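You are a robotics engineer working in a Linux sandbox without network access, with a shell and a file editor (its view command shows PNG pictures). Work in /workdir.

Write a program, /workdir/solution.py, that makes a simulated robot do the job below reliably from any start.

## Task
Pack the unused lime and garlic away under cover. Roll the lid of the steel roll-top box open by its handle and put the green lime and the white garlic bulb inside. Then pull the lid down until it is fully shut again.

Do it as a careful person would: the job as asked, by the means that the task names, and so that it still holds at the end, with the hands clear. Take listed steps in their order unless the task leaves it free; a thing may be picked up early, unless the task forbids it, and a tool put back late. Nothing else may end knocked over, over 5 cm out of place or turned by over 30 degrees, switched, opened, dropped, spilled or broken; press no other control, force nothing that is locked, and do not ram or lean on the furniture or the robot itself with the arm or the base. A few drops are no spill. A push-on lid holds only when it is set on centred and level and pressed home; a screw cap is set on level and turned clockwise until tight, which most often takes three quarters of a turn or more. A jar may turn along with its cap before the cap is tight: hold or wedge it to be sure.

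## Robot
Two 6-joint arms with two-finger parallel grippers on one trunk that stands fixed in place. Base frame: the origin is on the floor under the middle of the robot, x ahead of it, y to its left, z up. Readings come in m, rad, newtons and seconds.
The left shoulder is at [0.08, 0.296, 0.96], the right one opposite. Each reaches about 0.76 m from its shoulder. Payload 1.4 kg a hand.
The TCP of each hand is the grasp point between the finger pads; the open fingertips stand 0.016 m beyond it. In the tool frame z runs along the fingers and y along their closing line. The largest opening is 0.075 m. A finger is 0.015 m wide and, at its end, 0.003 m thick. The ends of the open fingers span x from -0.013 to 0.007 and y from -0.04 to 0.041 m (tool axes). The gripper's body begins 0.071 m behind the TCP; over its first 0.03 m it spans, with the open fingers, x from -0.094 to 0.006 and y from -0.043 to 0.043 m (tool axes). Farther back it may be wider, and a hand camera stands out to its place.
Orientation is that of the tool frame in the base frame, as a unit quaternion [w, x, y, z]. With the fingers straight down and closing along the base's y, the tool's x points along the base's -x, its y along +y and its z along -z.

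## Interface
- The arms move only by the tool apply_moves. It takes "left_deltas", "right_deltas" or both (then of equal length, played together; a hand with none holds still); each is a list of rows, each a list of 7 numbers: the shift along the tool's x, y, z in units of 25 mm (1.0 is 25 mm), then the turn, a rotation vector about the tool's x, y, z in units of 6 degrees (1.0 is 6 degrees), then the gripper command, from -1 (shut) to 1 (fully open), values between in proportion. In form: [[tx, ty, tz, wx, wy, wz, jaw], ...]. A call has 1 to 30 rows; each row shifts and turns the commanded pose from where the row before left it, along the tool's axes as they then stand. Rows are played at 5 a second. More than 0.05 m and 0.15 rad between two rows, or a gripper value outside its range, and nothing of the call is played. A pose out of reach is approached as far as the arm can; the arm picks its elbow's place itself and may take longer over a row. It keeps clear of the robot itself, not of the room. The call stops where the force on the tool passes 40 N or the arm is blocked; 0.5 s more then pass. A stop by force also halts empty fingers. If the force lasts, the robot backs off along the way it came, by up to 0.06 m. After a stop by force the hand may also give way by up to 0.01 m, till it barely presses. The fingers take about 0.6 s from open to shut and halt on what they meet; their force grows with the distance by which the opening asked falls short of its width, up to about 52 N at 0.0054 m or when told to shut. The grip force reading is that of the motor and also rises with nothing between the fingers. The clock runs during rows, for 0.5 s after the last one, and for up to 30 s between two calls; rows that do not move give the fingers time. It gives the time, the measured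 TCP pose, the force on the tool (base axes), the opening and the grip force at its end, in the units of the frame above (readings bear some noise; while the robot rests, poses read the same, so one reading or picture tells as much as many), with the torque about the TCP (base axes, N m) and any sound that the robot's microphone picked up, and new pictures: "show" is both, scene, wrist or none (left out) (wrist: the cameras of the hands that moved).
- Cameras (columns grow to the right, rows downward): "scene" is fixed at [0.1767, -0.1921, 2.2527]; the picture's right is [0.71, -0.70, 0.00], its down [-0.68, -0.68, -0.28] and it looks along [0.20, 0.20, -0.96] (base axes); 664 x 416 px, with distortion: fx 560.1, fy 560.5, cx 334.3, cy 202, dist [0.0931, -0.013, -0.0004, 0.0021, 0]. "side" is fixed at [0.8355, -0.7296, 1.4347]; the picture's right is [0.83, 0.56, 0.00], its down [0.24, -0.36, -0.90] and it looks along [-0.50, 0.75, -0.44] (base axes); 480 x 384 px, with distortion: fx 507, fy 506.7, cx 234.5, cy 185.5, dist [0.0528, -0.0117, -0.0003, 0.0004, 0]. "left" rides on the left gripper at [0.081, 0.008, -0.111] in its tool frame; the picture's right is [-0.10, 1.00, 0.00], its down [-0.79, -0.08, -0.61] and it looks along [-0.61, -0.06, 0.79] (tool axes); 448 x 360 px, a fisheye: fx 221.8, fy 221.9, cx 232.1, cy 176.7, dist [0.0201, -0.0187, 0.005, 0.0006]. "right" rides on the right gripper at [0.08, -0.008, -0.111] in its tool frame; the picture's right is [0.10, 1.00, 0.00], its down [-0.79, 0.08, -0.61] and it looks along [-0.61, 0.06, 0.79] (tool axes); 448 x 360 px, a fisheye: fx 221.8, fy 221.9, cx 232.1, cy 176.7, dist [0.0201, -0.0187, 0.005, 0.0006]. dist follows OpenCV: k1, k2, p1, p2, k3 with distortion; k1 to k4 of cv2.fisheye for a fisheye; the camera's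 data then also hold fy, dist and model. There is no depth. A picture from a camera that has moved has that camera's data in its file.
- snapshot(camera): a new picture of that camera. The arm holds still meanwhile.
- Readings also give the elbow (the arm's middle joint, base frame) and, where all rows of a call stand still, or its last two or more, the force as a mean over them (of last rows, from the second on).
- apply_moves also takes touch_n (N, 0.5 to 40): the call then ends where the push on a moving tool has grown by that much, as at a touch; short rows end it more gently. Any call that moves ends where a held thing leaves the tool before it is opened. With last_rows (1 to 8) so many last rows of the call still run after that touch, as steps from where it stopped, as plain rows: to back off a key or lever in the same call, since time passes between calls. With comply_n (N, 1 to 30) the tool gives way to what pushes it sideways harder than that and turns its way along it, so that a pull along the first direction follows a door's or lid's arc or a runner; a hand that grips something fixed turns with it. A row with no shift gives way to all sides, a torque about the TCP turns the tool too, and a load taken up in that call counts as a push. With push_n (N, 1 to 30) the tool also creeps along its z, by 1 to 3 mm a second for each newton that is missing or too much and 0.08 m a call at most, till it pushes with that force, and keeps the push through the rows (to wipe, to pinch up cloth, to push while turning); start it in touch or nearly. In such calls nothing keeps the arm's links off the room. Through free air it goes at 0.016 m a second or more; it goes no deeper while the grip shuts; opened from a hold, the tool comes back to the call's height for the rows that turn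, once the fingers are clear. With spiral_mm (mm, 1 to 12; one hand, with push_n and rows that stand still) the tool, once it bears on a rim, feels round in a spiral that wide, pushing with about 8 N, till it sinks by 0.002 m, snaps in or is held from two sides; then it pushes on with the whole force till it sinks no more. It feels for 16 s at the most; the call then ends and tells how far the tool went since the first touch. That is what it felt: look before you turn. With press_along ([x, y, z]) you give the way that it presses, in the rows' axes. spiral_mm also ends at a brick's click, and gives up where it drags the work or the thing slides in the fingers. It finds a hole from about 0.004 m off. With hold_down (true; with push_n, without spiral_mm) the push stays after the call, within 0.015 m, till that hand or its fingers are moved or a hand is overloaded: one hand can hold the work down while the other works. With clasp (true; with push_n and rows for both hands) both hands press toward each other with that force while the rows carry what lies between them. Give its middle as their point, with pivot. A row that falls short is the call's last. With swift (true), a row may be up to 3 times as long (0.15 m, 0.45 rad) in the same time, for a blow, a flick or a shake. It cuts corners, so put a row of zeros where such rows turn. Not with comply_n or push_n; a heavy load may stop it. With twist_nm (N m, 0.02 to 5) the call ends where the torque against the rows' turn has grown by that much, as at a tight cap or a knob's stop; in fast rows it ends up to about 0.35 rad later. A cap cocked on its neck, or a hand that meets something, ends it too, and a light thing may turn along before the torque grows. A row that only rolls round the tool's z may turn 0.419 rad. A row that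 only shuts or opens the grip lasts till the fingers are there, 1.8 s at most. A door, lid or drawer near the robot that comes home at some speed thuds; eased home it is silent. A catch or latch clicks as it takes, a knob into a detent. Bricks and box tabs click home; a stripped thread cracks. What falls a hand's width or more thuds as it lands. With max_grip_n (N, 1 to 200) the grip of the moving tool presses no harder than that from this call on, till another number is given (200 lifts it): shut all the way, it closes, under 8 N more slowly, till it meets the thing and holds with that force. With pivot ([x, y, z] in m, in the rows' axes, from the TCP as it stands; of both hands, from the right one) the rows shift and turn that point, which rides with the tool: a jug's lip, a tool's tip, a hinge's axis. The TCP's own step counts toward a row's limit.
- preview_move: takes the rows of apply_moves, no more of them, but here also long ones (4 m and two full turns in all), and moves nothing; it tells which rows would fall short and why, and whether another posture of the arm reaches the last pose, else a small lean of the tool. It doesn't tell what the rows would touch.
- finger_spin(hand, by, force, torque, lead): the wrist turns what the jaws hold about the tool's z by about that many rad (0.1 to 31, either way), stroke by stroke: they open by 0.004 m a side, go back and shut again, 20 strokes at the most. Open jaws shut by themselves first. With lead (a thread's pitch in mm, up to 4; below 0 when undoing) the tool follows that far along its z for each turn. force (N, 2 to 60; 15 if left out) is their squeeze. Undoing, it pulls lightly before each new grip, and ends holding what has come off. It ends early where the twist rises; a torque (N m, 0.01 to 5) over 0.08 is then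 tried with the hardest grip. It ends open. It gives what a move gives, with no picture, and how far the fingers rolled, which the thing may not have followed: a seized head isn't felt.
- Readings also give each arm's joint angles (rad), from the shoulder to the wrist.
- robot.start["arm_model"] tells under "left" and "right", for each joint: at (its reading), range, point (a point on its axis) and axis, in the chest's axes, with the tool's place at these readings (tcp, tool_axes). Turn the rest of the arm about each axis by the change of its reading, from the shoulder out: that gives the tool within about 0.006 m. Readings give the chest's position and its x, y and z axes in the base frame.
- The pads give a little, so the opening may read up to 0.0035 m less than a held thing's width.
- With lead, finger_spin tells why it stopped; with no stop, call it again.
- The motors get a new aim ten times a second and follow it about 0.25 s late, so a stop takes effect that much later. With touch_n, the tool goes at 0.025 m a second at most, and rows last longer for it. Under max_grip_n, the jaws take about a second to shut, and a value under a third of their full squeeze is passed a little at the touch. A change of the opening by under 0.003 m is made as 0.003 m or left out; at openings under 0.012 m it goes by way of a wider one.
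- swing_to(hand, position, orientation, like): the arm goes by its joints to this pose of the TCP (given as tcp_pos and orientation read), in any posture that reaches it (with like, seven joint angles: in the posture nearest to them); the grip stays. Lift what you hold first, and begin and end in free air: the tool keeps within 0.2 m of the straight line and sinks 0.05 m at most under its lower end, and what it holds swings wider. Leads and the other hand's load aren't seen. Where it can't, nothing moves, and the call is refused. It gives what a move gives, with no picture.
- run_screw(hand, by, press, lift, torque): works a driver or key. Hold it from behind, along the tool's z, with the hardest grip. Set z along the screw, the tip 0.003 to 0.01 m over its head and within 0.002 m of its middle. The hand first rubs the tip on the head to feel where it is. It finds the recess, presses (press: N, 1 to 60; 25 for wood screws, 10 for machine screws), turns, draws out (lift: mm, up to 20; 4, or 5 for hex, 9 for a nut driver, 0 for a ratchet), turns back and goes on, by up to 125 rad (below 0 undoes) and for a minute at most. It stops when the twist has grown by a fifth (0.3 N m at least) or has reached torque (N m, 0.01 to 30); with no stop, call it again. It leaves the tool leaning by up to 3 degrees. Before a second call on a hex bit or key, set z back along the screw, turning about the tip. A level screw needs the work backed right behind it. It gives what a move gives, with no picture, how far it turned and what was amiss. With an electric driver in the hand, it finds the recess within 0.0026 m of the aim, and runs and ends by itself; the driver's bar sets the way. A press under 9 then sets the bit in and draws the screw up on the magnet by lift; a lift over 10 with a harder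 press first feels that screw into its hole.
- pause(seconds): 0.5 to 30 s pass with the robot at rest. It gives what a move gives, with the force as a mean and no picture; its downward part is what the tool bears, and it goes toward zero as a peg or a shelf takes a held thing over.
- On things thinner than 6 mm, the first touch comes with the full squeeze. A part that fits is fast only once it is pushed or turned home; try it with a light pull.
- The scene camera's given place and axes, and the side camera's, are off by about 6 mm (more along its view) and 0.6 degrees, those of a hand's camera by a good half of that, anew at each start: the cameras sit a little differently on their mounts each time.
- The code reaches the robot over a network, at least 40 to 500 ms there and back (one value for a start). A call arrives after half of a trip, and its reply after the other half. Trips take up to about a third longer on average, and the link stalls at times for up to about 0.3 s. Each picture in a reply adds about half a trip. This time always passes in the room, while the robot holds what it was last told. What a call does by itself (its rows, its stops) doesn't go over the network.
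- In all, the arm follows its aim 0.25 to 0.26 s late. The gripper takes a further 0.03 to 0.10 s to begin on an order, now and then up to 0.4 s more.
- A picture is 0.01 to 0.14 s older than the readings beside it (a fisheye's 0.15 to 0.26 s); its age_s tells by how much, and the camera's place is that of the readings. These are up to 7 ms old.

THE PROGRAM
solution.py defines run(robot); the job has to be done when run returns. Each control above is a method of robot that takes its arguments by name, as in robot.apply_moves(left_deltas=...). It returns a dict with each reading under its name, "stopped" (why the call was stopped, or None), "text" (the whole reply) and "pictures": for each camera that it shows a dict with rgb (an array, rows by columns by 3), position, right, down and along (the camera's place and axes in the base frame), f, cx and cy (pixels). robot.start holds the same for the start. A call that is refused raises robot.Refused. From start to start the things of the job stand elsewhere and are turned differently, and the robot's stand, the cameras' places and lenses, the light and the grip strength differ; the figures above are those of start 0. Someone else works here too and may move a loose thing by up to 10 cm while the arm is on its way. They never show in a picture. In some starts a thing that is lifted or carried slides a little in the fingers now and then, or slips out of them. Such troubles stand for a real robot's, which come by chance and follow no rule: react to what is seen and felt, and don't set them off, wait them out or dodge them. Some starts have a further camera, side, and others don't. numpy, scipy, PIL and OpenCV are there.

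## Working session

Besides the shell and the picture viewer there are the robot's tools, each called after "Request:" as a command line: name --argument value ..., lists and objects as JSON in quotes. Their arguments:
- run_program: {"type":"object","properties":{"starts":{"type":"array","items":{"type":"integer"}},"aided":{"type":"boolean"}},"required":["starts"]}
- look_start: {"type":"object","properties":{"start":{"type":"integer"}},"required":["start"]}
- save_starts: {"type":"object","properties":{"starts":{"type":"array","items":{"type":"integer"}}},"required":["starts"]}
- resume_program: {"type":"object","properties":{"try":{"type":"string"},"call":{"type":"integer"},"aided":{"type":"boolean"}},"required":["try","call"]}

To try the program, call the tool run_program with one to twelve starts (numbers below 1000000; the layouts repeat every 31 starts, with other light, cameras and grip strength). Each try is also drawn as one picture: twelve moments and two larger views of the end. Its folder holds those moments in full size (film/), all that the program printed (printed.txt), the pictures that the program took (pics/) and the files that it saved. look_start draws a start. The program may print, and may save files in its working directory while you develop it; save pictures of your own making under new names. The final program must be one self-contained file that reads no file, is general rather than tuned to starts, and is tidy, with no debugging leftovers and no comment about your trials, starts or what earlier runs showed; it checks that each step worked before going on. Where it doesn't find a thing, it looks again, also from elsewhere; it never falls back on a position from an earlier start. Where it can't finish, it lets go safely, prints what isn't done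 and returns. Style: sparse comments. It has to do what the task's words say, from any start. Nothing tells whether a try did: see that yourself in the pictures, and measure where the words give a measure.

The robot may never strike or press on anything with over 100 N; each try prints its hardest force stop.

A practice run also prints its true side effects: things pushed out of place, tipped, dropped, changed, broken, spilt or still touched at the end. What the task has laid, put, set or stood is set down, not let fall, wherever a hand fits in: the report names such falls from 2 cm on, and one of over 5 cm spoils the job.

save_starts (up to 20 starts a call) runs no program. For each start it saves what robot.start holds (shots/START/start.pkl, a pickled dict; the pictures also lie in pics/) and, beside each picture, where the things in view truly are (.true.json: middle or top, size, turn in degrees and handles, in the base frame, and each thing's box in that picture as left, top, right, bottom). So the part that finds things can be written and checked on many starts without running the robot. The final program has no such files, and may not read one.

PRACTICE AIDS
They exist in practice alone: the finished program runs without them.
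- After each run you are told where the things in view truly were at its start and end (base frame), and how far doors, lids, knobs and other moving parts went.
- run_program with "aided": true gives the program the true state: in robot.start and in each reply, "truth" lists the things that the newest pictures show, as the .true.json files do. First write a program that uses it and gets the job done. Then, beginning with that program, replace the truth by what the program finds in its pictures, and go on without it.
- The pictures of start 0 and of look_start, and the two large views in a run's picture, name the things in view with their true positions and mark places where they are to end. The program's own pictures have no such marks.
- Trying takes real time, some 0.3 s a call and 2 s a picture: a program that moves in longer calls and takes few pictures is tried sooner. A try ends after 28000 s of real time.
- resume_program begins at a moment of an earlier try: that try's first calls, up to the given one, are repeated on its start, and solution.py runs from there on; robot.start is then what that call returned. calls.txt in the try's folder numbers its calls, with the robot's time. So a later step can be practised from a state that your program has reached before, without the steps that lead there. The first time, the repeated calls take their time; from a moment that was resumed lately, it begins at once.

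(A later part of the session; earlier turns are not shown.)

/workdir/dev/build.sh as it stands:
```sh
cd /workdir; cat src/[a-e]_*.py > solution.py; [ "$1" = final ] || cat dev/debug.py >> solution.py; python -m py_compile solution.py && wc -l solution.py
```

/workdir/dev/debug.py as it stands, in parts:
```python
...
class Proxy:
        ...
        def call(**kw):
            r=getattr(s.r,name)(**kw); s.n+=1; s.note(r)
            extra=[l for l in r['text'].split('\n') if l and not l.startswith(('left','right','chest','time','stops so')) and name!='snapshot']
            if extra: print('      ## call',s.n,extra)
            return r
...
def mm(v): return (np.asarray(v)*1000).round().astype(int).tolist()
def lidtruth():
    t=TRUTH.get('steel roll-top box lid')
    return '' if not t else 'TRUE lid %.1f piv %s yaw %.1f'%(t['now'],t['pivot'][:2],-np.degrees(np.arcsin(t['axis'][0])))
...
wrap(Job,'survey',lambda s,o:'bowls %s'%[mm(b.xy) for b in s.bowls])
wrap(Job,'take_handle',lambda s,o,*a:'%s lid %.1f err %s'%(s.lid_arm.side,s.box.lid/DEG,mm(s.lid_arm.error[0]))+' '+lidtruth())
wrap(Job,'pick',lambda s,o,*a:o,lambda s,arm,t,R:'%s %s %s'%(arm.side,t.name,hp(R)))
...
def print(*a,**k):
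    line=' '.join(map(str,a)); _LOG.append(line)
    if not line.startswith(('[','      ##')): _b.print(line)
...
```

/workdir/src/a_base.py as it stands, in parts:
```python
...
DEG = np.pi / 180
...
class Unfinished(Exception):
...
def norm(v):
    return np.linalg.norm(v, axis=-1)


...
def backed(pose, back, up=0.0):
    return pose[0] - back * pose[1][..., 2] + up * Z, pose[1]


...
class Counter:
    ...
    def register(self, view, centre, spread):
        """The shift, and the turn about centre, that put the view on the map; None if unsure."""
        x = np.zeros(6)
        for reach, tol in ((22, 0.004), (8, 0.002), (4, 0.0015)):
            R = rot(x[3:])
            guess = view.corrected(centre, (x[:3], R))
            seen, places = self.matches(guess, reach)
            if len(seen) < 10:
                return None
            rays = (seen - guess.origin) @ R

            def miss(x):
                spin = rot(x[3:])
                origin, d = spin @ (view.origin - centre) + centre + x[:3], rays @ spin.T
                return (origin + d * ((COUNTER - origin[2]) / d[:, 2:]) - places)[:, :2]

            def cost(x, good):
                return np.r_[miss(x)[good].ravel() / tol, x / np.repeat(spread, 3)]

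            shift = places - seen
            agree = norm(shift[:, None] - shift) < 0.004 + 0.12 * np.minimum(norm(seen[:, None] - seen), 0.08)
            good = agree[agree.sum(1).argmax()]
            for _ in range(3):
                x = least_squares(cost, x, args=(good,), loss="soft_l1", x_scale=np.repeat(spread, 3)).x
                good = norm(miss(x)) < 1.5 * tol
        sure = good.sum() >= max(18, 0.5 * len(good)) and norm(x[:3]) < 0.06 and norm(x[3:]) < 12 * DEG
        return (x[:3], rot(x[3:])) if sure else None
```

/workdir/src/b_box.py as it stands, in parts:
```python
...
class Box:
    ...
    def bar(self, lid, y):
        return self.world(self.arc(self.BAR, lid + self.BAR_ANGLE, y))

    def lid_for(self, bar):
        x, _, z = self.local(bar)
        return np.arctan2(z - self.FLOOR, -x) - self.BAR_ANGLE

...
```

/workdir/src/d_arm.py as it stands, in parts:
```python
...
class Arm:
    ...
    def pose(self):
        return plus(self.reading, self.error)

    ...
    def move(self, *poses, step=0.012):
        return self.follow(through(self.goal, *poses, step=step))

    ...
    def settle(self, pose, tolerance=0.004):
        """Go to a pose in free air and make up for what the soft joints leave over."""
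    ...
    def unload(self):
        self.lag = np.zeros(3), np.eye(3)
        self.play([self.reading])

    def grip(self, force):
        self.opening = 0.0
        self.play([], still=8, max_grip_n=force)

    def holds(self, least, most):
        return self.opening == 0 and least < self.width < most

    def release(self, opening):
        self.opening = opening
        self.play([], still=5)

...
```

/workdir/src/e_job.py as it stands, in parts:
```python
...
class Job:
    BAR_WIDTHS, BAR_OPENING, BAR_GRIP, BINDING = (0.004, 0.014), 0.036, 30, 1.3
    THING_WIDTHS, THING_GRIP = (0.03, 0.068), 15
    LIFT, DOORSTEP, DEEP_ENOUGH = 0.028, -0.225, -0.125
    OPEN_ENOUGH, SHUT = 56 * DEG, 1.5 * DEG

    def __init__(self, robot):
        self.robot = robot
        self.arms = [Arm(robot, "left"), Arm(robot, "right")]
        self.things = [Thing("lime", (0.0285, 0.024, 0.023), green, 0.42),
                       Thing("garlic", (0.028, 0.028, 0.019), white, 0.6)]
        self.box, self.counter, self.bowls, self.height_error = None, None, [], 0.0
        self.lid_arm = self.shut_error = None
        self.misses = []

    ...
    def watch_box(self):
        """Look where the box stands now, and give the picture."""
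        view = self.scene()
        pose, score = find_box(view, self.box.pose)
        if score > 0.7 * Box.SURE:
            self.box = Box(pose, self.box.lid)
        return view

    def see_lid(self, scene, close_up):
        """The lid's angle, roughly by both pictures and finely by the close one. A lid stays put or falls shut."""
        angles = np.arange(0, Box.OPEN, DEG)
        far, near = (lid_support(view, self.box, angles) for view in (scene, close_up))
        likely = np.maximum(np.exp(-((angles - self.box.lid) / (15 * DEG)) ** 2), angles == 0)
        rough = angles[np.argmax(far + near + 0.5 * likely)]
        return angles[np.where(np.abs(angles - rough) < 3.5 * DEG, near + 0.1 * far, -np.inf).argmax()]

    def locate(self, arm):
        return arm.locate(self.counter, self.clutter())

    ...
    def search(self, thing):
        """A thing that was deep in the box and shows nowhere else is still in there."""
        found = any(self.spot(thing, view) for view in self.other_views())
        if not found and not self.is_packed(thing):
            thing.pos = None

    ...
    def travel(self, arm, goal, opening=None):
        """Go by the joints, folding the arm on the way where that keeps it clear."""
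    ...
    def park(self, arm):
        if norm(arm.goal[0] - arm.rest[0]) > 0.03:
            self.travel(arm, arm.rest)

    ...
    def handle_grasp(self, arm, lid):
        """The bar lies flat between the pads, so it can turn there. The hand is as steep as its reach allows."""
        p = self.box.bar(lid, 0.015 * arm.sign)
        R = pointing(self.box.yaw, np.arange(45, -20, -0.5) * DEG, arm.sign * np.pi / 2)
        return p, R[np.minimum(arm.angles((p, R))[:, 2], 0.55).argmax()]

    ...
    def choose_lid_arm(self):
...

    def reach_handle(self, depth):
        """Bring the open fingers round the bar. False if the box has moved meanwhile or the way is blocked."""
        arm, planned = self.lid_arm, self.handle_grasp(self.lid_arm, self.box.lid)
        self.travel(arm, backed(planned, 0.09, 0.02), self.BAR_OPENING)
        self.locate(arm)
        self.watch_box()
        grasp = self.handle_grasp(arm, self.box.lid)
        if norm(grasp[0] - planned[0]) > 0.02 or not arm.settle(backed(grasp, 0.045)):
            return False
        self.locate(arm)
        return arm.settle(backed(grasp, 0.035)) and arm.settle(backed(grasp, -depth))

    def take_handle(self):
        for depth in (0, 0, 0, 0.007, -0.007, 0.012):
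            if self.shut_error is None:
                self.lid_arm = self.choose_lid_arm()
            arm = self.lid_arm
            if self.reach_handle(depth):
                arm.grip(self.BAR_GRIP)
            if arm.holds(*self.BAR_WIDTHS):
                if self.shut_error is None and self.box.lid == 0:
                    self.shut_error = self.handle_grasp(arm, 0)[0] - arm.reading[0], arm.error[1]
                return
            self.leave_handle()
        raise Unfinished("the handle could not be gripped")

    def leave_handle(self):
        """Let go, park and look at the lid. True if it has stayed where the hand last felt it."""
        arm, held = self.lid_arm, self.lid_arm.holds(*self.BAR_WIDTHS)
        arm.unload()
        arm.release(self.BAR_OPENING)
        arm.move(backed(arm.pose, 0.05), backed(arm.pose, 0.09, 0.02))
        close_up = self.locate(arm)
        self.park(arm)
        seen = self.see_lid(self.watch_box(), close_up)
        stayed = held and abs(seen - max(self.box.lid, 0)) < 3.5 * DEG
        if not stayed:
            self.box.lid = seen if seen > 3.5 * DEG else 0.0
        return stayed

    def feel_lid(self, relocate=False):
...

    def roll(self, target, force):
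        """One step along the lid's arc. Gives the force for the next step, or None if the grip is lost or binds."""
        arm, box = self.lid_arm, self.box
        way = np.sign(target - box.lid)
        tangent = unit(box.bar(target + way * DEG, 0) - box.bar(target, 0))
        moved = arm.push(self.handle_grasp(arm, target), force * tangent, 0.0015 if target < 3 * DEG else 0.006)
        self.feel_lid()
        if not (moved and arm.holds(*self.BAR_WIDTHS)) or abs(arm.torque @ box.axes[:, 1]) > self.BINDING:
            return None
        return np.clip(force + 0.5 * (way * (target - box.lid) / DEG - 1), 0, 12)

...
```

```bash
cd /workdir; for s in 103 104 105 106 107 108; do echo == $s; grep -E "FAULT|see_lid|pick|carry|search|##" runs/021_start$s/log.txt | sed -E 's/piv.*//' | cut -c1-140; done; python - <<'EOF'
import re,glob
for f in sorted(glob.glob('/workdir/runs/021*/log.txt')):
    L=open(f).read()
    w=[float(x) for x in re.findall(r'roll to .* w (\S+)',L)]; T=[abs(eval(x)[1]) for x in re.findall(r'roll to .* T (\[.*?\])',L)]
    e=[round(float(a)-float(b),1) for a,b in re.findall(r'roll to .*-> (\S+) w.*TRUE lid (\S+)',L)]
    print(f[14:27],min(w),max(w),max(T),min(e),max(e),L.count('locate right False')+L.count('locate left False'))
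EOF
```

```text
== 103
[52]   see_lid expected 63.8 seen 62.0 TRUE lid 62.8 
[ FAULT moved garlic [363, -212, 932]
[53 76s] pick right garlic h14 p48
[56 84s]   pick False
[61 94s] pick right garlic h14 p48
[69 112s]   pick True
[ FAULT dropped garlic at 0.95 [-117, -75, 44] TRUE [0.571, -0.131, 0.946] yaw -77.0 tilt 3
[ FAULT moved lime [406, 159, 932]
[77 135s] pick left lime h-21 p48
[80 143s]   pick False
[85 153s] pick left lime h-21 p48
[94 172s]   pick True
[ FAULT dropped lime at 0.55 [-227, 87, 50] TRUE [0.462, 0.021, 0.933] yaw -12.0 tilt 26
[102 195s] pick left lime h-35 p48
[112 216s]   pick True
[120 229s]   carry True w 0.0447 at [-96, 73, 40] h-1 p38
[167]   see_lid expected -1.7 seen 0.0 TRUE lid -0.0 
== 104
[58]   see_lid expected 64.4 seen 62.0 TRUE lid 62.9 
[ FAULT moved garlic [360, -175, 932]
[59 87s] pick right garlic h21 p48
[62 96s]   pick False
[67 106s] pick right garlic h21 p48
[75 125s]   pick True
[ FAULT dropped garlic at 0.55 [-210, -114, 50] TRUE [0.473, -0.125, 0.936] yaw -88.0 tilt 3
[83 148s] pick right garlic h-1 p48
[93 170s]   pick True
[101 183s]   carry True w 0.0552 at [-95, -73, 42] h-2 p37
[ FAULT moved lime [467, 252, 932]
[109 200s] pick left lime h5 p48
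[118 220s]   pick True
[ FAULT dropped lime at 0.58 [-224, 98, 50] TRUE [0.46, 0.099, 0.933] yaw -149.0 tilt 0
[126 244s] pick left lime h-3 p48
[137 268s]   pick True
[145 280s]   carry True w 0.0471 at [-96, 74, 39] h-1 p37
[192]   see_lid expected -2.1 seen 0.0 TRUE lid -0.0 
== 105
[54]   see_lid expected 64.9 seen 63.0 TRUE lid 63.0 
[ FAULT moved garlic [418, -114, 932]
[55 91s] pick right garlic h26 p48
[59 102s]   pick False
[64 114s] pick right garlic h26 p48
[72 134s]   pick True
[ FAULT dropped garlic at 0.55 [-182, -90, 49] TRUE [0.489, -0.095, 0.939] yaw -117.0 tilt 23
[80 157s] pick right garlic h13 p48
[91 182s]   pick True
[100 197s]   carry True w 0.0540 at [-90, -75, 39] h-2 p38
[ FAULT moved lime [431, 142, 932]
[108 214s] pick left lime h-53 p48
[118 236s]   pick True
[ FAULT dropped lime at 0.18 [-260, 128, 48] TRUE [0.42, 0.133, 0.933] yaw -83.0 tilt 0
[126 256s] pick left lime h-23 p48
[135 277s]   pick True
[143 291s]   carry True w 0.0515 at [-91, 72, 42] h-2 p37
[192]   see_lid expected -1.9 seen 0.0 TRUE lid -0.0 
== 106
[51]   see_lid expected 63.3 seen 63.0 TRUE lid 63.0 
[ FAULT moved garlic [395, -167, 932]
[52 99s] pick right garlic h20 p48
[55 109s]   pick False
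[60 121s] pick right garlic h20 p48
[68 143s]   pick True
[ FAULT dropped garlic at 0.95 [-110, -75, 42] TRUE [0.581, -0.119, 0.946] yaw -154.0 tilt 3
[ FAULT moved lime [407, 115, 932]
[76 169s] pick left lime h-27 p48
[79 178s]   pick False
[84 191s] pick left lime h-27 p48
[93 215s]   pick True
[ FAULT dropped lime at 0.15 [-250, 158, 39] TRUE [0.43, 0.117, 0.933] yaw -33.0 tilt 0
[101 237s] pick left lime h-45 p48
[110 260s]   pick True
[118 277s]   carry True w 0.0446 at [-101, 72, 39] h-1 p38
[163]   see_lid expected -0.4 seen 1.0 TRUE lid -0.0 
== 107
[53]   see_lid expected 61.9 seen 62.0 TRUE lid 63.0 
[ FAULT moved garlic [382, -153, 932]
[54 100s] pick right garlic h23 p48
[57 110s]   pick False
[62 123s] pick right garlic h23 p48
[71 146s]   pick True
[ FAULT dropped garlic at 0.55 [-201, -99, 50] TRUE [0.485, -0.116, 0.937] yaw 137.0 tilt 8
[79 170s] pick right garlic h10 p48
[89 195s]   pick True
[97 209s]   carry True w 0.0543 at [-105, -73, 42] h-1 p37
[ FAULT moved lime [429, 157, 932]
[105 228s] pick left lime h-21 p48
[114 251s]   pick True
[ FAULT dropped lime at 0.55 [-189, 120, 49] TRUE [0.489, 0.116, 0.933] yaw 68.0 tilt 27
[122 275s] pick right lime h44 p48
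[135 306s]   pick True
[145 325s]   carry True w 0.0465 at [-104, 50, 43] h-1 p37
[189]   see_lid expected -0.6 seen 0.0 TRUE lid -0.0 
== 108
[56]   see_lid expected 66.7 seen 63.0 TRUE lid 63.0 
[ FAULT moved garlic [339, -174, 932]
[57 81s] pick right garlic h22 p48
[60 90s]   pick False
[65 101s] pick right garlic h22 p48
[73 120s]   pick True
[ FAULT dropped garlic at 0.95 [-120, -75, 44] TRUE [0.515, -0.052, 0.946] yaw -13.0 tilt 3
[ FAULT moved lime [377, 154, 932]
[81 145s] pick left lime h-24 p48
[89 164s]   pick True
[ FAULT dropped lime at 0.55 [-190, 96, 50] TRUE [0.439, 0.118, 0.933] yaw -7.0 tilt 0
[97 187s] pick left lime h-25 p48
[109 210s]   pick True
[117 224s]   carry True w 0.0449 at [-100, 73, 42] h0 p38
[163]   see_lid expected -1.1 seen 1.0 TRUE lid -0.0 
021_start103/ 0.0066 0.0078 0.25 -1.7 1.4 0
021_start104/ 0.006 0.0074 0.24 -2.1 2.3 3
021_start105/ 0.0061 0.0074 0.24 -1.9 2.8 5
021_start106/ 0.0078 0.0082 0.27 -0.4 1.5 0
021_start107/ 0.0078 0.0081 0.27 -1.7 0.3 0
021_start108/ 0.0068 0.0076 0.26 -1.1 4.0 0
```

```bash
cd /workdir; for s in 104 105 108; do echo == $s; grep -E "roll to|locate|take_handle" runs/021_start$s/log.txt | sed -E 's/piv.*//; s/ F \[.*TRUE/ TRUE/' | awk '/take_handle/{on=1} on{print}' | cut -c1-110 | awk -v s=$s 'NR<=26 || s==104' | head -66; done
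```

```text
== 104
[15 33s]   take_handle right lid 0.0 err [-1, -7, -4] TRUE lid 0.2 
[16 35s]   roll to 6.0 f 2.0 -> 2.7 w 0.0071 TRUE lid 2.6 p
[17 37s]   roll to 8.7 f 3.2 -> 6.2 w 0.0069 TRUE lid 6.0 p
[18 39s]   roll to 12.2 f 3.9 -> 10.1 w 0.0071 TRUE lid 9.8 p
[19 41s]   roll to 16.1 f 4.4 -> 15.6 w 0.0071 TRUE lid 15.3 
[20 42s]   roll to 21.6 f 4.2 -> 21.5 w 0.0074 TRUE lid 21.1 
[21 42s]   locate right True n [225, 214, 204] err [-1, -6, -7] rot [-2.4  2.7 -0.1]
[22 45s]   roll to 26.3 f 3.8 -> 25.3 w 0.0074 TRUE lid 26.0 
[23 46s]   roll to 31.3 f 3.7 -> 31.1 w 0.0071 TRUE lid 31.8 
[24 46s]   locate right True n [255, 244, 237] err [-2, -6, -7] rot [-2.3  2.2 -0.1]
[25 49s]   roll to 37.0 f 3.3 -> 36.5 w 0.0071 TRUE lid 36.9 
[26 50s]   roll to 42.5 f 3.1 -> 41.1 w 0.0069 TRUE lid 41.3 
[27 50s]   locate right True n [222, 222, 219] err [-3, -5, -8] rot [-2.2  2.2 -0.2]
[28 52s]   roll to 46.8 f 3.3 -> 45.7 w 0.0071 TRUE lid 46.0 
[29 54s]   roll to 51.7 f 3.3 -> 50.9 w 0.0071 TRUE lid 50.9 
[31 54s]   locate right True n [155, 147, 151] err [-1, -5, -11] rot [-2.1  2.3 -0.2]
[32 57s]   roll to 53.3 f 3.2 -> 52.3 w 0.0069 TRUE lid 52.8 
[34 59s]   roll to 55.2 f 3.3 -> 54.3 w 0.0069 TRUE lid 54.7 
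[36 59s]   locate right True n [91, 81, 87] err [-1, -4, -12] rot [-2.1  2.4 -0.2]
[37 61s]   roll to 57.3 f 3.2 -> 56.6 w 0.0069 TRUE lid 56.9 
[39 63s]   roll to 59.9 f 3.1 -> 59.3 w 0.0067 TRUE lid 59.1 
[41 63s]   locate right True n [26, 22, 24] err [5, -2, -16] rot [-2.5  3.9 -0.3]
[42 65s]   roll to 63.3 f 2.9 -> 62.5 w 0.0067 TRUE lid 61.3 
[44 67s]   roll to 65.4 f 2.8 -> 64.2 w 0.0067 TRUE lid 62.8 
[46 67s]   locate right False n [22, 24, 3] err [5, -2, -16] rot [-2.5  3.9 -0.3]
[47 70s]   roll to 67.2 f 2.9 -> 64.9 w 0.0067 TRUE lid 62.8 
[49 71s]   roll to 67.3 f 3.5 -> 65.2 w 0.0067 TRUE lid 62.9 
[51 71s]   locate right False n [24, 3, 0] err [5, -2, -16] rot [-2.5  3.9 -0.3]
[55 78s]   locate right True n [130, 113, 116] err [3, -6, -13] rot [-2.3  2.2 -0.7]
[62 96s]   locate right True n [243, 218, 206] err [-2, -4, -1] rot [-0.9  2.  -0.4]
[70 115s]   locate right True n [288, 276, 265] err [-2, -4, -2] rot [-0.9  1.9 -0.5]
[72 118s]   locate right True n [168, 138, 127] err [-2, -5, -2] rot [-0.9  2.2 -0.4]
[87 159s]   locate right True n [206, 191, 196] err [0, -4, -2] rot [-1.4  1.3 -0.4]
[90 162s]   locate right True n [192, 185, 188] err [0, -2, -1] rot [-1.3  1.4 -0.2]
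[112 208s]   locate left True n [397, 455, 450] err [6, -9, 1] rot [ 1.7 -1.9 -1.7]
[115 212s]   locate left True n [273, 271, 276] err [7, -10, 1] rot [ 1.8 -2.  -2.1]
[130 254s]   locate left True n [453, 427, 421] err [4, -12, 0] rot [ 1.2 -2.1 -1.9]
[133 258s]   locate left True n [296, 260, 257] err [4, -13, 0] rot [ 1.2 -2.1 -2.2]
[156 307s]   locate right True n [134, 105, 107] err [2, -6, -11] rot [-2.2  2.  -0.7]
[159 310s]   locate right True n [54, 38, 34] err [0, -2, -15] rot [-1.8  1.9 -0.4]
[162 317s]   take_handle right lid 64.4 err [0, -2, -15] TRUE lid 63.7 
[163 319s]   roll to 57.9 f 2.0 -> 58.3 w 0.0067 TRUE lid 58.8 
[164 319s]   locate right False n [28, 18, 16] err [0, -2, -15] rot [-1.8  1.9 -0.4]
[165 321s]   roll to 52.3 f 1.7 -> 53.5 w 0.0067 TRUE lid 54.4 
[166 323s]   roll to 47.5 f 1.8 -> 47.4 w 0.0067 TRUE lid 48.6 
[167 323s]   locate right True n [143, 132, 140] err [1, -8, -11] rot [-2.1  2.  -0.6]
[168 326s]   roll to 42.3 f 1.2 -> 43.3 w 0.0067 TRUE lid 44.1 
[169 327s]   roll to 37.3 f 1.3 -> 37.6 w 0.0064 TRUE lid 38.9 
[170 327s]   locate right True n [207, 207, 206] err [1, -9, -8] rot [-2.3  2.1 -0.6]
[171 330s]   roll to 32.0 f 0.9 -> 33.6 w 0.0064 TRUE lid 34.8 
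[172 332s]   roll to 27.6 f 1.2 -> 28.5 w 0.0067 TRUE lid 30.1 
[173 332s]   locate right True n [232, 231, 234] err [0, -10, -6] rot [-2.3  1.8 -0.6]
[174 334s]   roll to 22.8 f 1.1 -> 22.6 w 0.0064 TRUE lid 24.2 
[175 336s]   roll to 16.6 f 0.5 -> 15.8 w 0.0062 TRUE lid 17.7 
[176 336s]   locate right True n [198, 190, 188] err [1, -10, -6] rot [-2.5  2.2 -0.5]
[177 338s]   roll to 10.6 f 0.0 -> 9.5 w 0.0062 TRUE lid 11.5 
[178 340s]   roll to 6.9 f 0.0 -> 7.0 w 0.0062 TRUE lid 8.4 p
[179 341s]   roll to 4.5 f 0.0 -> 4.3 w 0.0062 TRUE lid 5.8 p
[180 344s]   roll to 1.8 f 0.0 -> 1.6 w 0.0060 TRUE lid 3.1 p
[181 346s]   roll to -0.9 f 0.0 -> -0.8 w 0.0062 TRUE lid 0.8 p
[182 348s]   roll to -3.3 f 0.0 -> -1.7 w 0.0060 TRUE lid -0.0 
[183 350s]   roll to -4.2 f 0.3 -> -1.8 w 0.0060 TRUE lid -0.0 
[184 352s]   roll to -4.3 f 1.0 -> -1.8 w 0.0060 TRUE lid -0.0 
[185 354s]   roll to -4.3 f 1.8 -> -1.9 w 0.0060 TRUE lid -0.0 
[186 356s]   roll to -4.4 f 2.5 -> -2.1 w 0.0060 TRUE lid -0.0 
[190 362s]   locate right True n [199, 172, 170] err [2, -9, -5] rot [-2.4  2.6 -0.3]
== 105
[14 34s]   take_handle left lid 0.0 err [10, 8, 7] TRUE lid -0.0 
[15 37s]   roll to 6.0 f 2.0 -> 2.2 w 0.0072 TRUE lid 2.0 p
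[16 39s]   roll to 8.2 f 3.4 -> 6.1 w 0.0072 TRUE lid 5.7 p
[17 41s]   roll to 12.1 f 4.0 -> 11.1 w 0.0072 TRUE lid 10.7 
[18 43s]   roll to 17.1 f 4.0 -> 15.5 w 0.0072 TRUE lid 15.1 
[19 44s]   roll to 21.5 f 4.3 -> 21.1 w 0.0074 TRUE lid 20.7 
[20 44s]   locate left True n [162, 161, 152] err [12, 5, 5] rot [-0.4 -1.5  0.6]
[21 47s]   roll to 27.0 f 3.9 -> 26.3 w 0.0074 TRUE lid 26.0 
[22 48s]   roll to 32.3 f 3.8 -> 31.3 w 0.0074 TRUE lid 30.9 
[23 48s]   locate left True n [161, 146, 143] err [12, 5, 5] rot [-0.7 -1.6  0.5]
[24 51s]   roll to 37.3 f 3.8 -> 36.4 w 0.0072 TRUE lid 35.6 
[25 53s]   roll to 42.4 f 3.7 -> 41.3 w 0.0072 TRUE lid 40.4 
[26 53s]   locate left True n [121, 119, 124] err [11, 5, 6] rot [-0.8 -1.5  0.5]
[27 55s]   roll to 47.3 f 3.8 -> 46.5 w 0.0072 TRUE lid 45.3 
[28 57s]   roll to 52.5 f 3.6 -> 52.0 w 0.0072 TRUE lid 50.5 
[30 57s]   locate left True n [46, 40, 49] err [10, 7, 7] rot [-1.  -1.7  0.5]
[31 60s]   roll to 54.3 f 3.4 -> 54.2 w 0.0070 TRUE lid 53.1 
[33 62s]   roll to 57.2 f 3.0 -> 57.6 w 0.0068 TRUE lid 56.4 
[35 62s]   locate left False n [15, 12, 15] err [10, 7, 7] rot [-1.  -1.7  0.5]
[36 65s]   roll to 60.5 f 2.3 -> 60.3 w 0.0068 TRUE lid 59.1 
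[38 67s]   roll to 63.1 f 1.9 -> 62.0 w 0.0068 TRUE lid 60.9 
[40 67s]   locate left False n [12, 15, 0] err [10, 7, 7] rot [-1.  -1.7  0.5]
[41 70s]   roll to 65.1 f 1.9 -> 64.2 w 0.0068 TRUE lid 62.7 
[43 72s]   roll to 67.3 f 1.9 -> 65.1 w 0.0068 TRUE lid 62.8 
[45 72s]   locate left False n [15, 0, 0] err [10, 7, 7] rot [-1.  -1.7  0.5]
[46 74s]   roll to 67.6 f 2.5 -> 65.8 w 0.0068 TRUE lid 63.0 
== 108
[13 28s]   take_handle left lid 0.0 err [5, -8, 10] TRUE lid -0.0 
[14 30s]   roll to 6.0 f 2.0 -> 2.4 w 0.0073 TRUE lid 2.1 p
[15 32s]   roll to 8.4 f 3.3 -> 5.2 w 0.0073 TRUE lid 4.9 p
[16 34s]   roll to 11.2 f 4.4 -> 8.7 w 0.0073 TRUE lid 8.3 p
[17 35s]   roll to 14.7 f 5.1 -> 14.6 w 0.0075 TRUE lid 14.3 
[18 37s]   roll to 20.6 f 4.7 -> 20.9 w 0.0076 TRUE lid 20.7 
[19 37s]   locate left True n [186, 175, 179] err [5, -8, 12] rot [ 0.9 -1.5 -3. ]
[20 40s]   roll to 28.7 f 4.1 -> 28.4 w 0.0076 TRUE lid 26.5 
[21 41s]   roll to 34.4 f 3.7 -> 34.3 w 0.0076 TRUE lid 32.5 
[22 41s]   locate left True n [177, 175, 171] err [6, -9, 14] rot [ 1.2 -1.6 -3. ]
[23 44s]   roll to 40.9 f 3.2 -> 41.1 w 0.0075 TRUE lid 38.8 
[24 46s]   roll to 47.1 f 2.6 -> 45.4 w 0.0074 TRUE lid 43.1 
[25 46s]   locate left True n [163, 165, 161] err [6, -7, 14] rot [ 0.8 -1.8 -3. ]
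[26 48s]   roll to 51.3 f 2.9 -> 50.1 w 0.0075 TRUE lid 47.9 
[28 50s]   roll to 52.7 f 3.0 -> 51.8 w 0.0075 TRUE lid 49.9 
[30 50s]   locate left True n [131, 127, 131] err [3, -6, 14] rot [ 1.  -2.1 -2.6]
[31 52s]   roll to 54.1 f 3.0 -> 54.0 w 0.0075 TRUE lid 52.8 
[33 54s]   roll to 57.0 f 2.6 -> 56.2 w 0.0074 TRUE lid 54.9 
[35 54s]   locate left True n [105, 112, 106] err [2, -6, 13] rot [ 0.8 -2.3 -2.4]
[36 56s]   roll to 58.9 f 2.4 -> 58.2 w 0.0073 TRUE lid 57.1 
[38 58s]   roll to 61.5 f 2.3 -> 61.3 w 0.0072 TRUE lid 59.8 
[40 58s]   locate left True n [76, 81, 77] err [3, -5, 15] rot [ 1.4 -2.1 -2.3]
[41 61s]   roll to 64.3 f 1.9 -> 64.2 w 0.0072 TRUE lid 62.6 
[43 63s]   roll to 67.1 f 1.4 -> 64.6 w 0.0072 TRUE lid 62.8 
[45 63s]   locate left True n [52, 53, 52] err [5, -3, 26] rot [ 2.7 -1.7 -2.4]
[46 65s]   roll to 68.8 f 2.2 -> 66.3 w 0.0072 TRUE lid 62.8 
```

```bash
cd /workdir; python - <<'EOF'
import re,glob,numpy as np
first=[];pick=[];op=[]
for f in sorted(glob.glob('/workdir/runs/0[12]*/log.txt')):
    st='first'
    for l in open(f):
        if 'take_handle' in l: st='roll'
        if '] pick ' in l: st='pick'
        if ' carry ' in l: st='open'
        m=re.search(r'locate \w+ (\w+) n (\[.*?\])',l)
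        if m: {'first':first,'pick':pick,'open':op}.get(st,[]).append((eval(m[2])[-1] if m[1]=='True' else 0,f[14:26]))
for a in (first,pick,op): print(len(a),sorted(a)[:12])
EOF
```

```text
84 [(68, '014_start50/'), (86, '010_start31/'), (86, '010_start33/'), (86, '018_start100'), (88, '010_start39/'), (91, '018_start101'), (92, '010_start41/'), (93, '019_start100'), (94, '021_start106'), (95, '010_start38/'), (96, '010_start40/'), (96, '019_start101')]
172 [(116, '010_start42/'), (118, '021_start105'), (120, '014_start56/'), (121, '021_start107'), (125, '014_start48/'), (127, '021_start104'), (128, '019_start54/'), (130, '010_start43/'), (141, '014_start51/'), (149, '019_start54/'), (154, '021_start105'), (156, '010_start31/')]
25 [(0, '019_start54/'), (0, '021_start105'), (34, '021_start104'), (40, '019_start54/'), (68, '021_start105'), (79, '021_start107'), (93, '021_start106'), (100, '020_start44/'), (104, '020_start54/'), (107, '021_start104'), (129, '021_start103'), (134, '021_start108')]
```

```bash
cd /workdir; python - <<'EOF'
p='src/e_job.py'; s=open(p).read()
def rep(a,b):
    global s
    assert s.count(a)==1,(s.count(a),a)
    s=s.replace(a,b)
def between(a,b,new):
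    global s
    i=s.index(a); j=s.index(b,i); s=s[:i]+new+s[j:]
rep("        self.lid_arm = self.shut_error = None\n","        self.lid_arm, self.held_error, self.bar_offset = None, None, np.zeros(3)\n")
rep("OPEN_ENOUGH, SHUT = 56 * DEG, 1.5 * DEG","SHUT, COUNTER_IN_SIGHT, OPEN_ENOUGH = 2 * DEG, 52 * DEG, 56 * DEG")
rep("p = self.box.bar(lid, 0.015 * arm.sign)\n","p = self.box.bar(lid, 0.015 * arm.sign) + self.bar_offset\n")
between("    def reach_handle(self, depth):","    def roll(self",'''    def reach_handle(self, depth):
        """Bring the open fingers round the bar: by feel if the hand left it there, else by sight."""
        arm, planned = self.lid_arm, self.handle_grasp(self.lid_arm, self.box.lid)
        arm.error = self.held_error or arm.error
        self.travel(arm, backed(planned, 0.09, 0.02), self.BAR_OPENING)
        if self.held_error is None:
            self.locate(arm)
        self.watch_box()
        grasp = self.handle_grasp(arm, self.box.lid)
        if norm(grasp[0] - planned[0]) > 0.02 or not arm.settle(backed(grasp, 0.045)):
            return False
        if self.held_error is None and self.box.lid < self.COUNTER_IN_SIGHT:
            self.locate(arm)
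        return arm.settle(backed(grasp, 0.035)) and arm.settle(backed(grasp, -depth))

    def take_handle(self):
        """A grip on the shut lid tells how far off the bar is seen, so that the hand then reads the lid's angle."""
        for depth in (0, 0, 0, 0.007, -0.007, 0.012):
            shut = self.box.lid == 0
            if shut:
                self.lid_arm, self.bar_offset = self.choose_lid_arm(), np.zeros(3)
            arm = self.lid_arm
            if self.reach_handle(depth):
                arm.grip(self.BAR_GRIP)
            if arm.holds(*self.BAR_WIDTHS):
                if shut:
                    across = arm.pose[1][:, 1]
                    self.bar_offset = across * (across @ (arm.pose[0] - self.box.bar(0, 0.015 * arm.sign)))
                return
            self.leave_handle()
        raise Unfinished("the handle could not be gripped")

    def leave_handle(self):
        """Let go, park and look at the lid. True if it has stayed where the hand last felt it."""
        arm = self.lid_arm
        self.held_error = arm.error if arm.holds(*self.BAR_WIDTHS) else None
        arm.unload()
        arm.release(self.BAR_OPENING)
        arm.move(backed(arm.pose, 0.05), backed(arm.pose, 0.09, 0.02))
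        close_up = self.locate(arm)
        self.park(arm)
        seen = self.see_lid(self.watch_box(), close_up)
        if self.held_error is None or abs(seen - max(self.box.lid, 0)) > 3.5 * DEG:
            self.held_error, self.box.lid = None, seen if seen > 3.5 * DEG else 0.0
        return self.held_error is not None

    def feel_lid(self, relocate=False):
        """The hand's error changes along the arc and would let the bar creep out of the fingers."""
        if relocate and 10 * DEG < self.box.lid < self.COUNTER_IN_SIGHT:
            self.locate(self.lid_arm)
        self.box.lid = self.box.lid_for(self.lid_arm.pose[0] - self.bar_offset)

''')
open(p,'w').write(s)
p='src/a_base.py'; s=open(p).read()
rep("max(18, 0.5 * len(good))","max(25, 0.5 * len(good))")
open(p,'w').write(s)
p='dev/debug.py'; s=open(p).read()
rep("mm(s.lid_arm.error[0]))+' '+lidtruth())","mm(s.lid_arm.error[0]))+' off %s '%mm(s.bar_offset)+lidtruth())")
open(p,'w').write(s)
EOF
sh dev/build.sh
```

```text
1274 solution.py
```

Request:
run_program --starts '[54,44,41,104,105,108]' --aided true

```text
start 54: the program ran to its end; ended at 245 s after 135 calls; force stops 0; side effects: none; picture: runs/022_start54/film.png
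truly, at the start (base frame, m): steel roll-top box lid middle [0.565, 0.045, 1.026], turned to -0.0 degrees (shut 0.0, open 78.0); lime middle [0.382, 0.189, 0.933], turned 162.0 degrees; garlic bulb middle [0.428, -0.048, 0.936], turned -81.0 degrees; prep bowl middle [0.475, -0.27, 0.944], turned 90.0 degrees; teaspoon middle [0.595, -0.25, 0.917], turned 94.0 degrees; chopping board leaf middle [0.468, -0.569, 0.919], turned to -0.0 degrees (shut 180.0, open 0.0); top utensil unit drawer middle [0.591, -0.448, 0.779], slid to 0.0 (shut 0.0, open 0.47); left pantry cupboard door middle [0.395, 0.373, 0.51], turned to 0.0 degrees (shut 0.0, open 108.0); kitchen roll middle [0.65, 0.47, 1.025], turned 90.0 degrees; second utensil unit drawer middle [0.591, -0.448, 0.635], slid to 0.0 (shut 0.0, open 0.47)
truly, at the end (base frame, m): steel roll-top box lid middle [0.568, 0.045, 1.026], turned to -0.0 degrees (shut 0.0, open 78.0); lime middle [0.585, 0.121, 0.943], turned -177.0 degrees; garlic bulb middle [0.583, -0.026, 0.946], turned -114.0 degrees; chopping board leaf middle [0.468, -0.569, 0.919], turned to -0.0 degrees (shut 180.0, open 0.0); prep bowl middle [0.475, -0.27, 0.944], turned 90.0 degrees; kitchen roll middle [0.65, 0.47, 1.025], turned 90.0 degrees; folding chopping board middle [0.644, -0.567, 0.919], turned 90.0 degrees; teaspoon middle [0.595, -0.25, 0.917], turned 94.0 degrees; top utensil unit drawer middle [0.591, -0.448, 0.779], slid to 0.0 (shut 0.0, open 0.47)
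truly, parts that move: steel roll-top box lid turns from 0 (shut) to 78 (open) degrees: -0 at the start, -0 to 63.8 on the way, -0 at the end; chopping board leaf turns from 180 (shut) to 0 (open) degrees: -0 at the start, -0 to -0 on the way, -0 at the end; top utensil unit drawer slides from 0 (shut) to 470 (open) mm: 0 at the start, 0 to 0 on the way, 0 at the end; left pantry cupboard door turns from 0 (shut) to 108 (open) degrees: 0 at the start, 0 to 0 on the way, 0 at the end; second utensil unit drawer slides from 0 (shut) to 470 (open) mm: 0 at the start, 0 to 0 on the way, 0 at the end; right pantry cupboard door turns from 0 (shut) to 108 (open) degrees: 0 at the start, 0 to 0 on the way, 0 at the end
The lime and the garlic are in the box and its lid is shut.
END calls 135 time 245.1

start 44: the program ran to its end; ended at 304 s after 145 calls; force stops 0; side effects: none; picture: runs/022_start44/film.png
truly, at the start (base frame, m): steel roll-top box lid middle [0.565, -0.043, 1.026], turned to -0.0 degrees (shut 0.0, open 78.0); lime middle [0.433, 0.118, 0.933], turned -33.0 degrees; garlic bulb middle [0.439, -0.165, 0.936], turned -126.0 degrees; prep bowl middle [0.475, -0.37, 0.944], turned 90.0 degrees; teaspoon middle [0.595, -0.35, 0.917], turned 94.0 degrees; left pantry cupboard door middle [0.395, 0.273, 0.51], turned to 0.0 degrees (shut 0.0, open 108.0); kitchen roll middle [0.65, 0.37, 1.025], turned 90.0 degrees; steel roll-top box middle [0.631, -0.043, 1.002], turned -90.0 degrees; right pantry cupboard door middle [0.395, -0.071, 0.51], turned to 0.0 degrees (shut 0.0, open 108.0); top utensil unit drawer middle [0.591, -0.548, 0.779], slid to 0.0 (shut 0.0, open 0.47)
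truly, at the end (base frame, m): steel roll-top box lid middle [0.571, -0.041, 1.026], turned to -0.0 degrees (shut 0.0, open 78.0); lime middle [0.591, 0.023, 0.943], turned -12.0 degrees; bread bin top [0.646, -0.043, 0.92], turned -91.0 degrees; garlic bulb middle [0.59, -0.109, 0.946], turned -141.0 degrees; prep bowl middle [0.475, -0.37, 0.944], turned 90.0 degrees; chopping board leaf middle [0.468, -0.669, 0.919], turned to -0.0 degrees (shut 180.0, open 0.0); teaspoon middle [0.595, -0.35, 0.917], turned 94.0 degrees; kitchen roll middle [0.65, 0.37, 1.025], turned 90.0 degrees; top utensil unit drawer middle [0.591, -0.548, 0.779], slid to 0.0 (shut 0.0, open 0.47)
truly, parts that move: steel roll-top box lid turns from 0 (shut) to 78 (open) degrees: -0 at the start, -0 to 63.4 on the way, -0 at the end; left pantry cupboard door turns from 0 (shut) to 108 (open) degrees: 0 at the start, 0 to 0 on the way, 0 at the end; right pantry cupboard door turns from 0 (shut) to 108 (open) degrees: 0 at the start, 0 to 0 on the way, 0 at the end; top utensil unit drawer slides from 0 (shut) to 470 (open) mm: 0 at the start, 0 to 0 on the way, 0 at the end; chopping board leaf turns from 180 (shut) to 0 (open) degrees: -0 at the start, -0 to -0 on the way, -0 at the end
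The lime and the garlic are in the box and its lid is shut.
END calls 145 time 303.4

start 41: the program ran to its end; ended at 264 s after 140 calls; force stops 0; side effects: none; picture: runs/022_start41/film.png
truly, at the start (base frame, m): steel roll-top box lid middle [0.565, -0.059, 1.026], turned to -0.0 degrees (shut 0.0, open 78.0); lime middle [0.435, 0.16, 0.933], turned -33.0 degrees; garlic bulb middle [0.409, -0.211, 0.936], turned -64.0 degrees; prep bowl middle [0.475, -0.37, 0.944], turned 90.0 degrees; teaspoon middle [0.595, -0.35, 0.917], turned 94.0 degrees; chopping board leaf middle [0.468, -0.669, 0.919], turned to -0.0 degrees (shut 180.0, open 0.0); top utensil unit drawer middle [0.591, -0.548, 0.779], slid to 0.0 (shut 0.0, open 0.47); left pantry cupboard door middle [0.395, 0.273, 0.51], turned to 0.0 degrees (shut 0.0, open 108.0); kitchen roll middle [0.65, 0.37, 1.025], turned 90.0 degrees; second utensil unit drawer middle [0.591, -0.548, 0.635], slid to 0.0 (shut 0.0, open 0.47)
truly, at the end (base frame, m): steel roll-top box lid middle [0.568, -0.058, 1.026], turned to -0.0 degrees (shut 0.0, open 78.0); lime middle [0.586, 0.002, 0.943], turned -16.0 degrees; bread bin top [0.644, -0.059, 0.92], turned -91.0 degrees; garlic bulb middle [0.589, -0.123, 0.946], turned -78.0 degrees; prep bowl middle [0.475, -0.37, 0.944], turned 90.0 degrees; chopping board leaf middle [0.468, -0.669, 0.919], turned to -0.0 degrees (shut 180.0, open 0.0); teaspoon middle [0.595, -0.35, 0.917], turned 94.0 degrees; kitchen roll middle [0.65, 0.37, 1.025], turned 90.0 degrees; top utensil unit drawer middle [0.591, -0.548, 0.779], slid to 0.0 (shut 0.0, open 0.47)
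truly, parts that move: steel roll-top box lid turns from 0 (shut) to 78 (open) degrees: -0 at the start, -0 to 63 on the way, -0 at the end; chopping board leaf turns from 180 (shut) to 0 (open) degrees: -0 at the start, -0 to -0 on the way, -0 at the end; top utensil unit drawer slides from 0 (shut) to 470 (open) mm: 0 at the start, 0 to 0 on the way, 0 at the end; left pantry cupboard door turns from 0 (shut) to 108 (open) degrees: 0 at the start, 0 to 0 on the way, 0 at the end; second utensil unit drawer slides from 0 (shut) to 470 (open) mm: 0 at the start, 0 to 0 on the way, 0 at the end; right pantry cupboard door turns from 0 (shut) to 108 (open) degrees: 0 at the start, 0 to 0 on the way, 0 at the end
The lime and the garlic are in the box and its lid is shut.
END calls 140 time 263.2

start 104: the program ran to its end; ended at 260 s after 140 calls; force stops 0; side effects: none; picture: runs/022_start104/film.png
truly, at the start (base frame, m): steel roll-top box lid middle [0.565, -0.008, 1.026], turned to -0.0 degrees (shut 0.0, open 78.0); lime middle [0.471, 0.256, 0.933], turned -139.0 degrees; garlic bulb middle [0.383, -0.174, 0.936], turned -72.0 degrees; prep bowl middle [0.475, -0.32, 0.944], turned 90.0 degrees; chopping board leaf middle [0.468, -0.619, 0.919], turned to -0.0 degrees (shut 180.0, open 0.0); teaspoon middle [0.595, -0.3, 0.917], turned 94.0 degrees; top utensil unit drawer middle [0.591, -0.498, 0.779], slid to 0.0 (shut 0.0, open 0.47); left pantry cupboard door middle [0.395, 0.323, 0.51], turned to 0.0 degrees (shut 0.0, open 108.0); second utensil unit drawer middle [0.591, -0.498, 0.635], slid to 0.0 (shut 0.0, open 0.47); kitchen roll middle [0.65, 0.42, 1.025], turned 90.0 degrees; folding chopping board middle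 [0.644, -0.617, 0.919], turned 90.0 degrees; steel roll-top box middle [0.631, -0.008, 1.002], turned -90.0 degrees
truly, at the end (base frame, m): steel roll-top box lid middle [0.569, -0.007, 1.026], turned to -0.0 degrees (shut 0.0, open 78.0); lime middle [0.589, 0.064, 0.943], turned -148.0 degrees; bread bin top [0.644, -0.008, 0.92], turned -91.0 degrees; garlic bulb middle [0.595, -0.081, 0.946], turned -97.0 degrees; prep bowl middle [0.475, -0.32, 0.944], turned 90.0 degrees; chopping board leaf middle [0.468, -0.619, 0.919], turned to -0.0 degrees (shut 180.0, open 0.0); kitchen roll middle [0.65, 0.42, 1.025], turned 90.0 degrees; teaspoon middle [0.595, -0.3, 0.917], turned 94.0 degrees; top utensil unit drawer middle [0.591, -0.498, 0.779], slid to 0.0 (shut 0.0, open 0.47); folding chopping board middle [0.644, -0.617, 0.919], turned 90.0 degrees
truly, parts that move: steel roll-top box lid turns from 0 (shut) to 78 (open) degrees: -0 at the start, -0 to 63.4 on the way, -0 at the end; chopping board leaf turns from 180 (shut) to 0 (open) degrees: -0 at the start, -0 to -0 on the way, -0 at the end; top utensil unit drawer slides from 0 (shut) to 470 (open) mm: 0 at the start, 0 to 0 on the way, 0 at the end; left pantry cupboard door turns from 0 (shut) to 108 (open) degrees: 0 at the start, 0 to 0 on the way, 0 at the end; second utensil unit drawer slides from 0 (shut) to 470 (open) mm: 0 at the start, 0 to 0 on the way, 0 at the end; right pantry cupboard door turns from 0 (shut) to 108 (open) degrees: 0 at the start, 0 to 0 on the way, 0 at the end
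The lime and the garlic are in the box and its lid is shut.
END calls 140 time 259.4

start 105: the program ran to its end; ended at 274 s after 141 calls; force stops 0; side effects: none; picture: runs/022_start105/film.png
truly, at the start (base frame, m): steel roll-top box lid middle [0.565, -0.001, 1.026], turned to -0.0 degrees (shut 0.0, open 78.0); lime middle [0.42, 0.135, 0.933], turned -87.0 degrees; garlic bulb middle [0.424, -0.122, 0.936], turned -100.0 degrees; prep bowl middle [0.475, -0.32, 0.944], turned 90.0 degrees; teaspoon middle [0.595, -0.3, 0.917], turned 94.0 degrees; left pantry cupboard door middle [0.395, 0.323, 0.51], turned to 0.0 degrees (shut 0.0, open 108.0); top utensil unit drawer middle [0.591, -0.498, 0.779], slid to 0.0 (shut 0.0, open 0.47); chopping board leaf middle [0.468, -0.619, 0.919], turned to -0.0 degrees (shut 180.0, open 0.0); kitchen roll middle [0.65, 0.42, 1.025], turned 90.0 degrees; steel roll-top box middle [0.631, -0.001, 1.002], turned -90.0 degrees; right pantry cupboard door middle [0.395, -0.021, 0.51], turned to 0.0 degrees (shut 0.0, open 108.0)
truly, at the end (base frame, m): steel roll-top box lid middle [0.568, -0.001, 1.026], turned to -0.0 degrees (shut 0.0, open 78.0); lime middle [0.599, 0.064, 0.943], turned -40.0 degrees; garlic bulb middle [0.591, -0.071, 0.946], turned -128.0 degrees; prep bowl middle [0.475, -0.32, 0.944], turned 90.0 degrees; chopping board leaf middle [0.468, -0.619, 0.919], turned to -0.0 degrees (shut 180.0, open 0.0); kitchen roll middle [0.65, 0.42, 1.025], turned 90.0 degrees; teaspoon middle [0.595, -0.3, 0.917], turned 94.0 degrees; top utensil unit drawer middle [0.591, -0.498, 0.779], slid to 0.0 (shut 0.0, open 0.47); folding chopping board middle [0.644, -0.617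, 0.919], turned 90.0 degrees
truly, parts that move: steel roll-top box lid turns from 0 (shut) to 78 (open) degrees: -0 at the start, -0 to 63.2 on the way, -0 at the end; left pantry cupboard door turns from 0 (shut) to 108 (open) degrees: 0 at the start, 0 to 0 on the way, 0 at the end; top utensil unit drawer slides from 0 (shut) to 470 (open) mm: 0 at the start, 0 to 0 on the way, 0 at the end; chopping board leaf turns from 180 (shut) to 0 (open) degrees: -0 at the start, -0 to -0 on the way, -0 at the end; right pantry cupboard door turns from 0 (shut) to 108 (open) degrees: 0 at the start, 0 to 0 on the way, 0 at the end
The lime and the garlic are in the box and its lid is shut.
END calls 141 time 273.9

start 108: the program ran to its end; ended at 248 s after 135 calls; force stops 0; side effects: none; picture: runs/022_start108/film.png
truly, at the start (base frame, m): steel roll-top box lid middle [0.515, 0.022, 1.026], turned to -0.0 degrees (shut 0.0, open 78.0); lime middle [0.377, 0.158, 0.933], turned -23.0 degrees; garlic bulb middle [0.352, -0.169, 0.936], turned 10.0 degrees; prep bowl middle [0.425, -0.37, 0.944], turned 90.0 degrees; chopping board leaf middle [0.418, -0.669, 0.919], turned to -0.0 degrees (shut 180.0, open 0.0); kitchen roll middle [0.6, 0.37, 1.025], turned 90.0 degrees; teaspoon middle [0.545, -0.35, 0.917], turned 94.0 degrees; top utensil unit drawer middle [0.541, -0.548, 0.779], slid to 0.0 (shut 0.0, open 0.47); steel roll-top box middle [0.581, 0.022, 1.002], turned -90.0 degrees; folding chopping board middle [0.594, -0.667, 0.919], turned 90.0 degrees
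truly, at the end (base frame, m): steel roll-top box lid middle [0.521, 0.022, 1.026], turned to -0.0 degrees (shut 0.0, open 78.0); lime middle [0.548, 0.098, 0.943], turned -2.0 degrees; garlic bulb middle [0.555, -0.043, 0.946], turned -13.0 degrees; prep bowl middle [0.425, -0.37, 0.944], turned 90.0 degrees; chopping board leaf middle [0.418, -0.669, 0.919], turned to -0.0 degrees (shut 180.0, open 0.0); teaspoon middle [0.545, -0.35, 0.917], turned 94.0 degrees; kitchen roll middle [0.6, 0.37, 1.025], turned 90.0 degrees; top utensil unit drawer middle [0.541, -0.548, 0.779], slid to 0.0 (shut 0.0, open 0.47); folding chopping board middle [0.594, -0.667, 0.919], turned 90.0 degrees
truly, parts that move: steel roll-top box lid turns from 0 (shut) to 78 (open) degrees: -0 at the start, -0 to 63.6 on the way, -0 at the end; chopping board leaf turns from 180 (shut) to 0 (open) degrees: -0 at the start, -0 to -0 on the way, -0 at the end; top utensil unit drawer slides from 0 (shut) to 470 (open) mm: 0 at the start, 0 to 0 on the way, 0 at the end; right pantry cupboard door turns from 0 (shut) to 108 (open) degrees: 0 at the start, 0 to 0 on the way, 0 at the end; salt mill head turns from 0 (shut) to 360 (open) degrees: 0 at the start, 0 to 0 on the way, 0 at the end; left pantry cupboard door turns from 0 (shut) to 108 (open) degrees: 0 at the start, 0 to 0 on the way, 0 at the end
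The lime and the garlic are in the box and its lid is shut.
END calls 135 time 247.6
```

```bash
cd /workdir; cat > dev/t19.py <<'EOF'
import re,glob,sys
for f in sorted(glob.glob(f'/workdir/runs/{sys.argv[1]}/log.txt')):
    L=open(f).read()
    w=[float(x) for x in re.findall(r'roll to .* w (\S+)',L)]; T=[abs(eval(x)[1]) for x in re.findall(r'roll to .* T (\[.*?\])',L)]
    e=[round(float(a)-float(b),1) for a,b in re.findall(r'roll to .*-> (\S+) w.*TRUE lid (\S+)',L)] or [0]
    print(f[14:27],'w',min(w),max(w),'T',max(T),'lid err',min(e),max(e),'nolocate',len(re.findall(r'locate \w+ False',L)),'off',re.findall(r'take_handle.* off (\[.*?\])',L)[:1],'grips',L.count('take_handle'),'picks',L.count('] pick '),re.findall(r'see_lid expected (\S+) seen (\S+)',L),re.findall(r'## call.*',L))
EOF
python dev/t19.py '022*'
```

```text
022_start104/ w 0.0062 0.0074 T 0.23 lid err -2.0 1.5 nolocate 0 off ['[-2, 0, -2]'] grips 2 picks 2 [('63.5', '63.0'), ('-2.0', '0.0')] []
022_start105/ w 0.0063 0.0074 T 0.28 lid err -1.6 2.3 nolocate 0 off ['[0, 0, 0]'] grips 2 picks 2 [('64.6', '63.0'), ('-1.6', '0.0')] []
022_start108/ w 0.007 0.0077 T 0.27 lid err -0.7 2.4 nolocate 0 off ['[3, 0, 3]'] grips 2 picks 2 [('64.3', '63.0'), ('-0.7', '0.0')] []
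022_start41/l w 0.0061 0.0074 T 0.29 lid err -1.9 0.6 nolocate 0 off ['[6, 0, 6]'] grips 2 picks 2 [('61.8', '61.0'), ('-1.9', '1.0')] []
022_start44/l w 0.0055 0.0064 T 0.26 lid err -1.8 2.4 nolocate 0 off ['[1, 0, 1]'] grips 2 picks 2 [('64.3', '62.0'), ('-1.8', '0.0')] []
022_start54/l w 0.0078 0.0081 T 0.26 lid err -1.6 0.6 nolocate 0 off ['[0, 0, 0]'] grips 2 picks 2 [('62.2', '63.0'), ('-0.7', '1.0')] []
```

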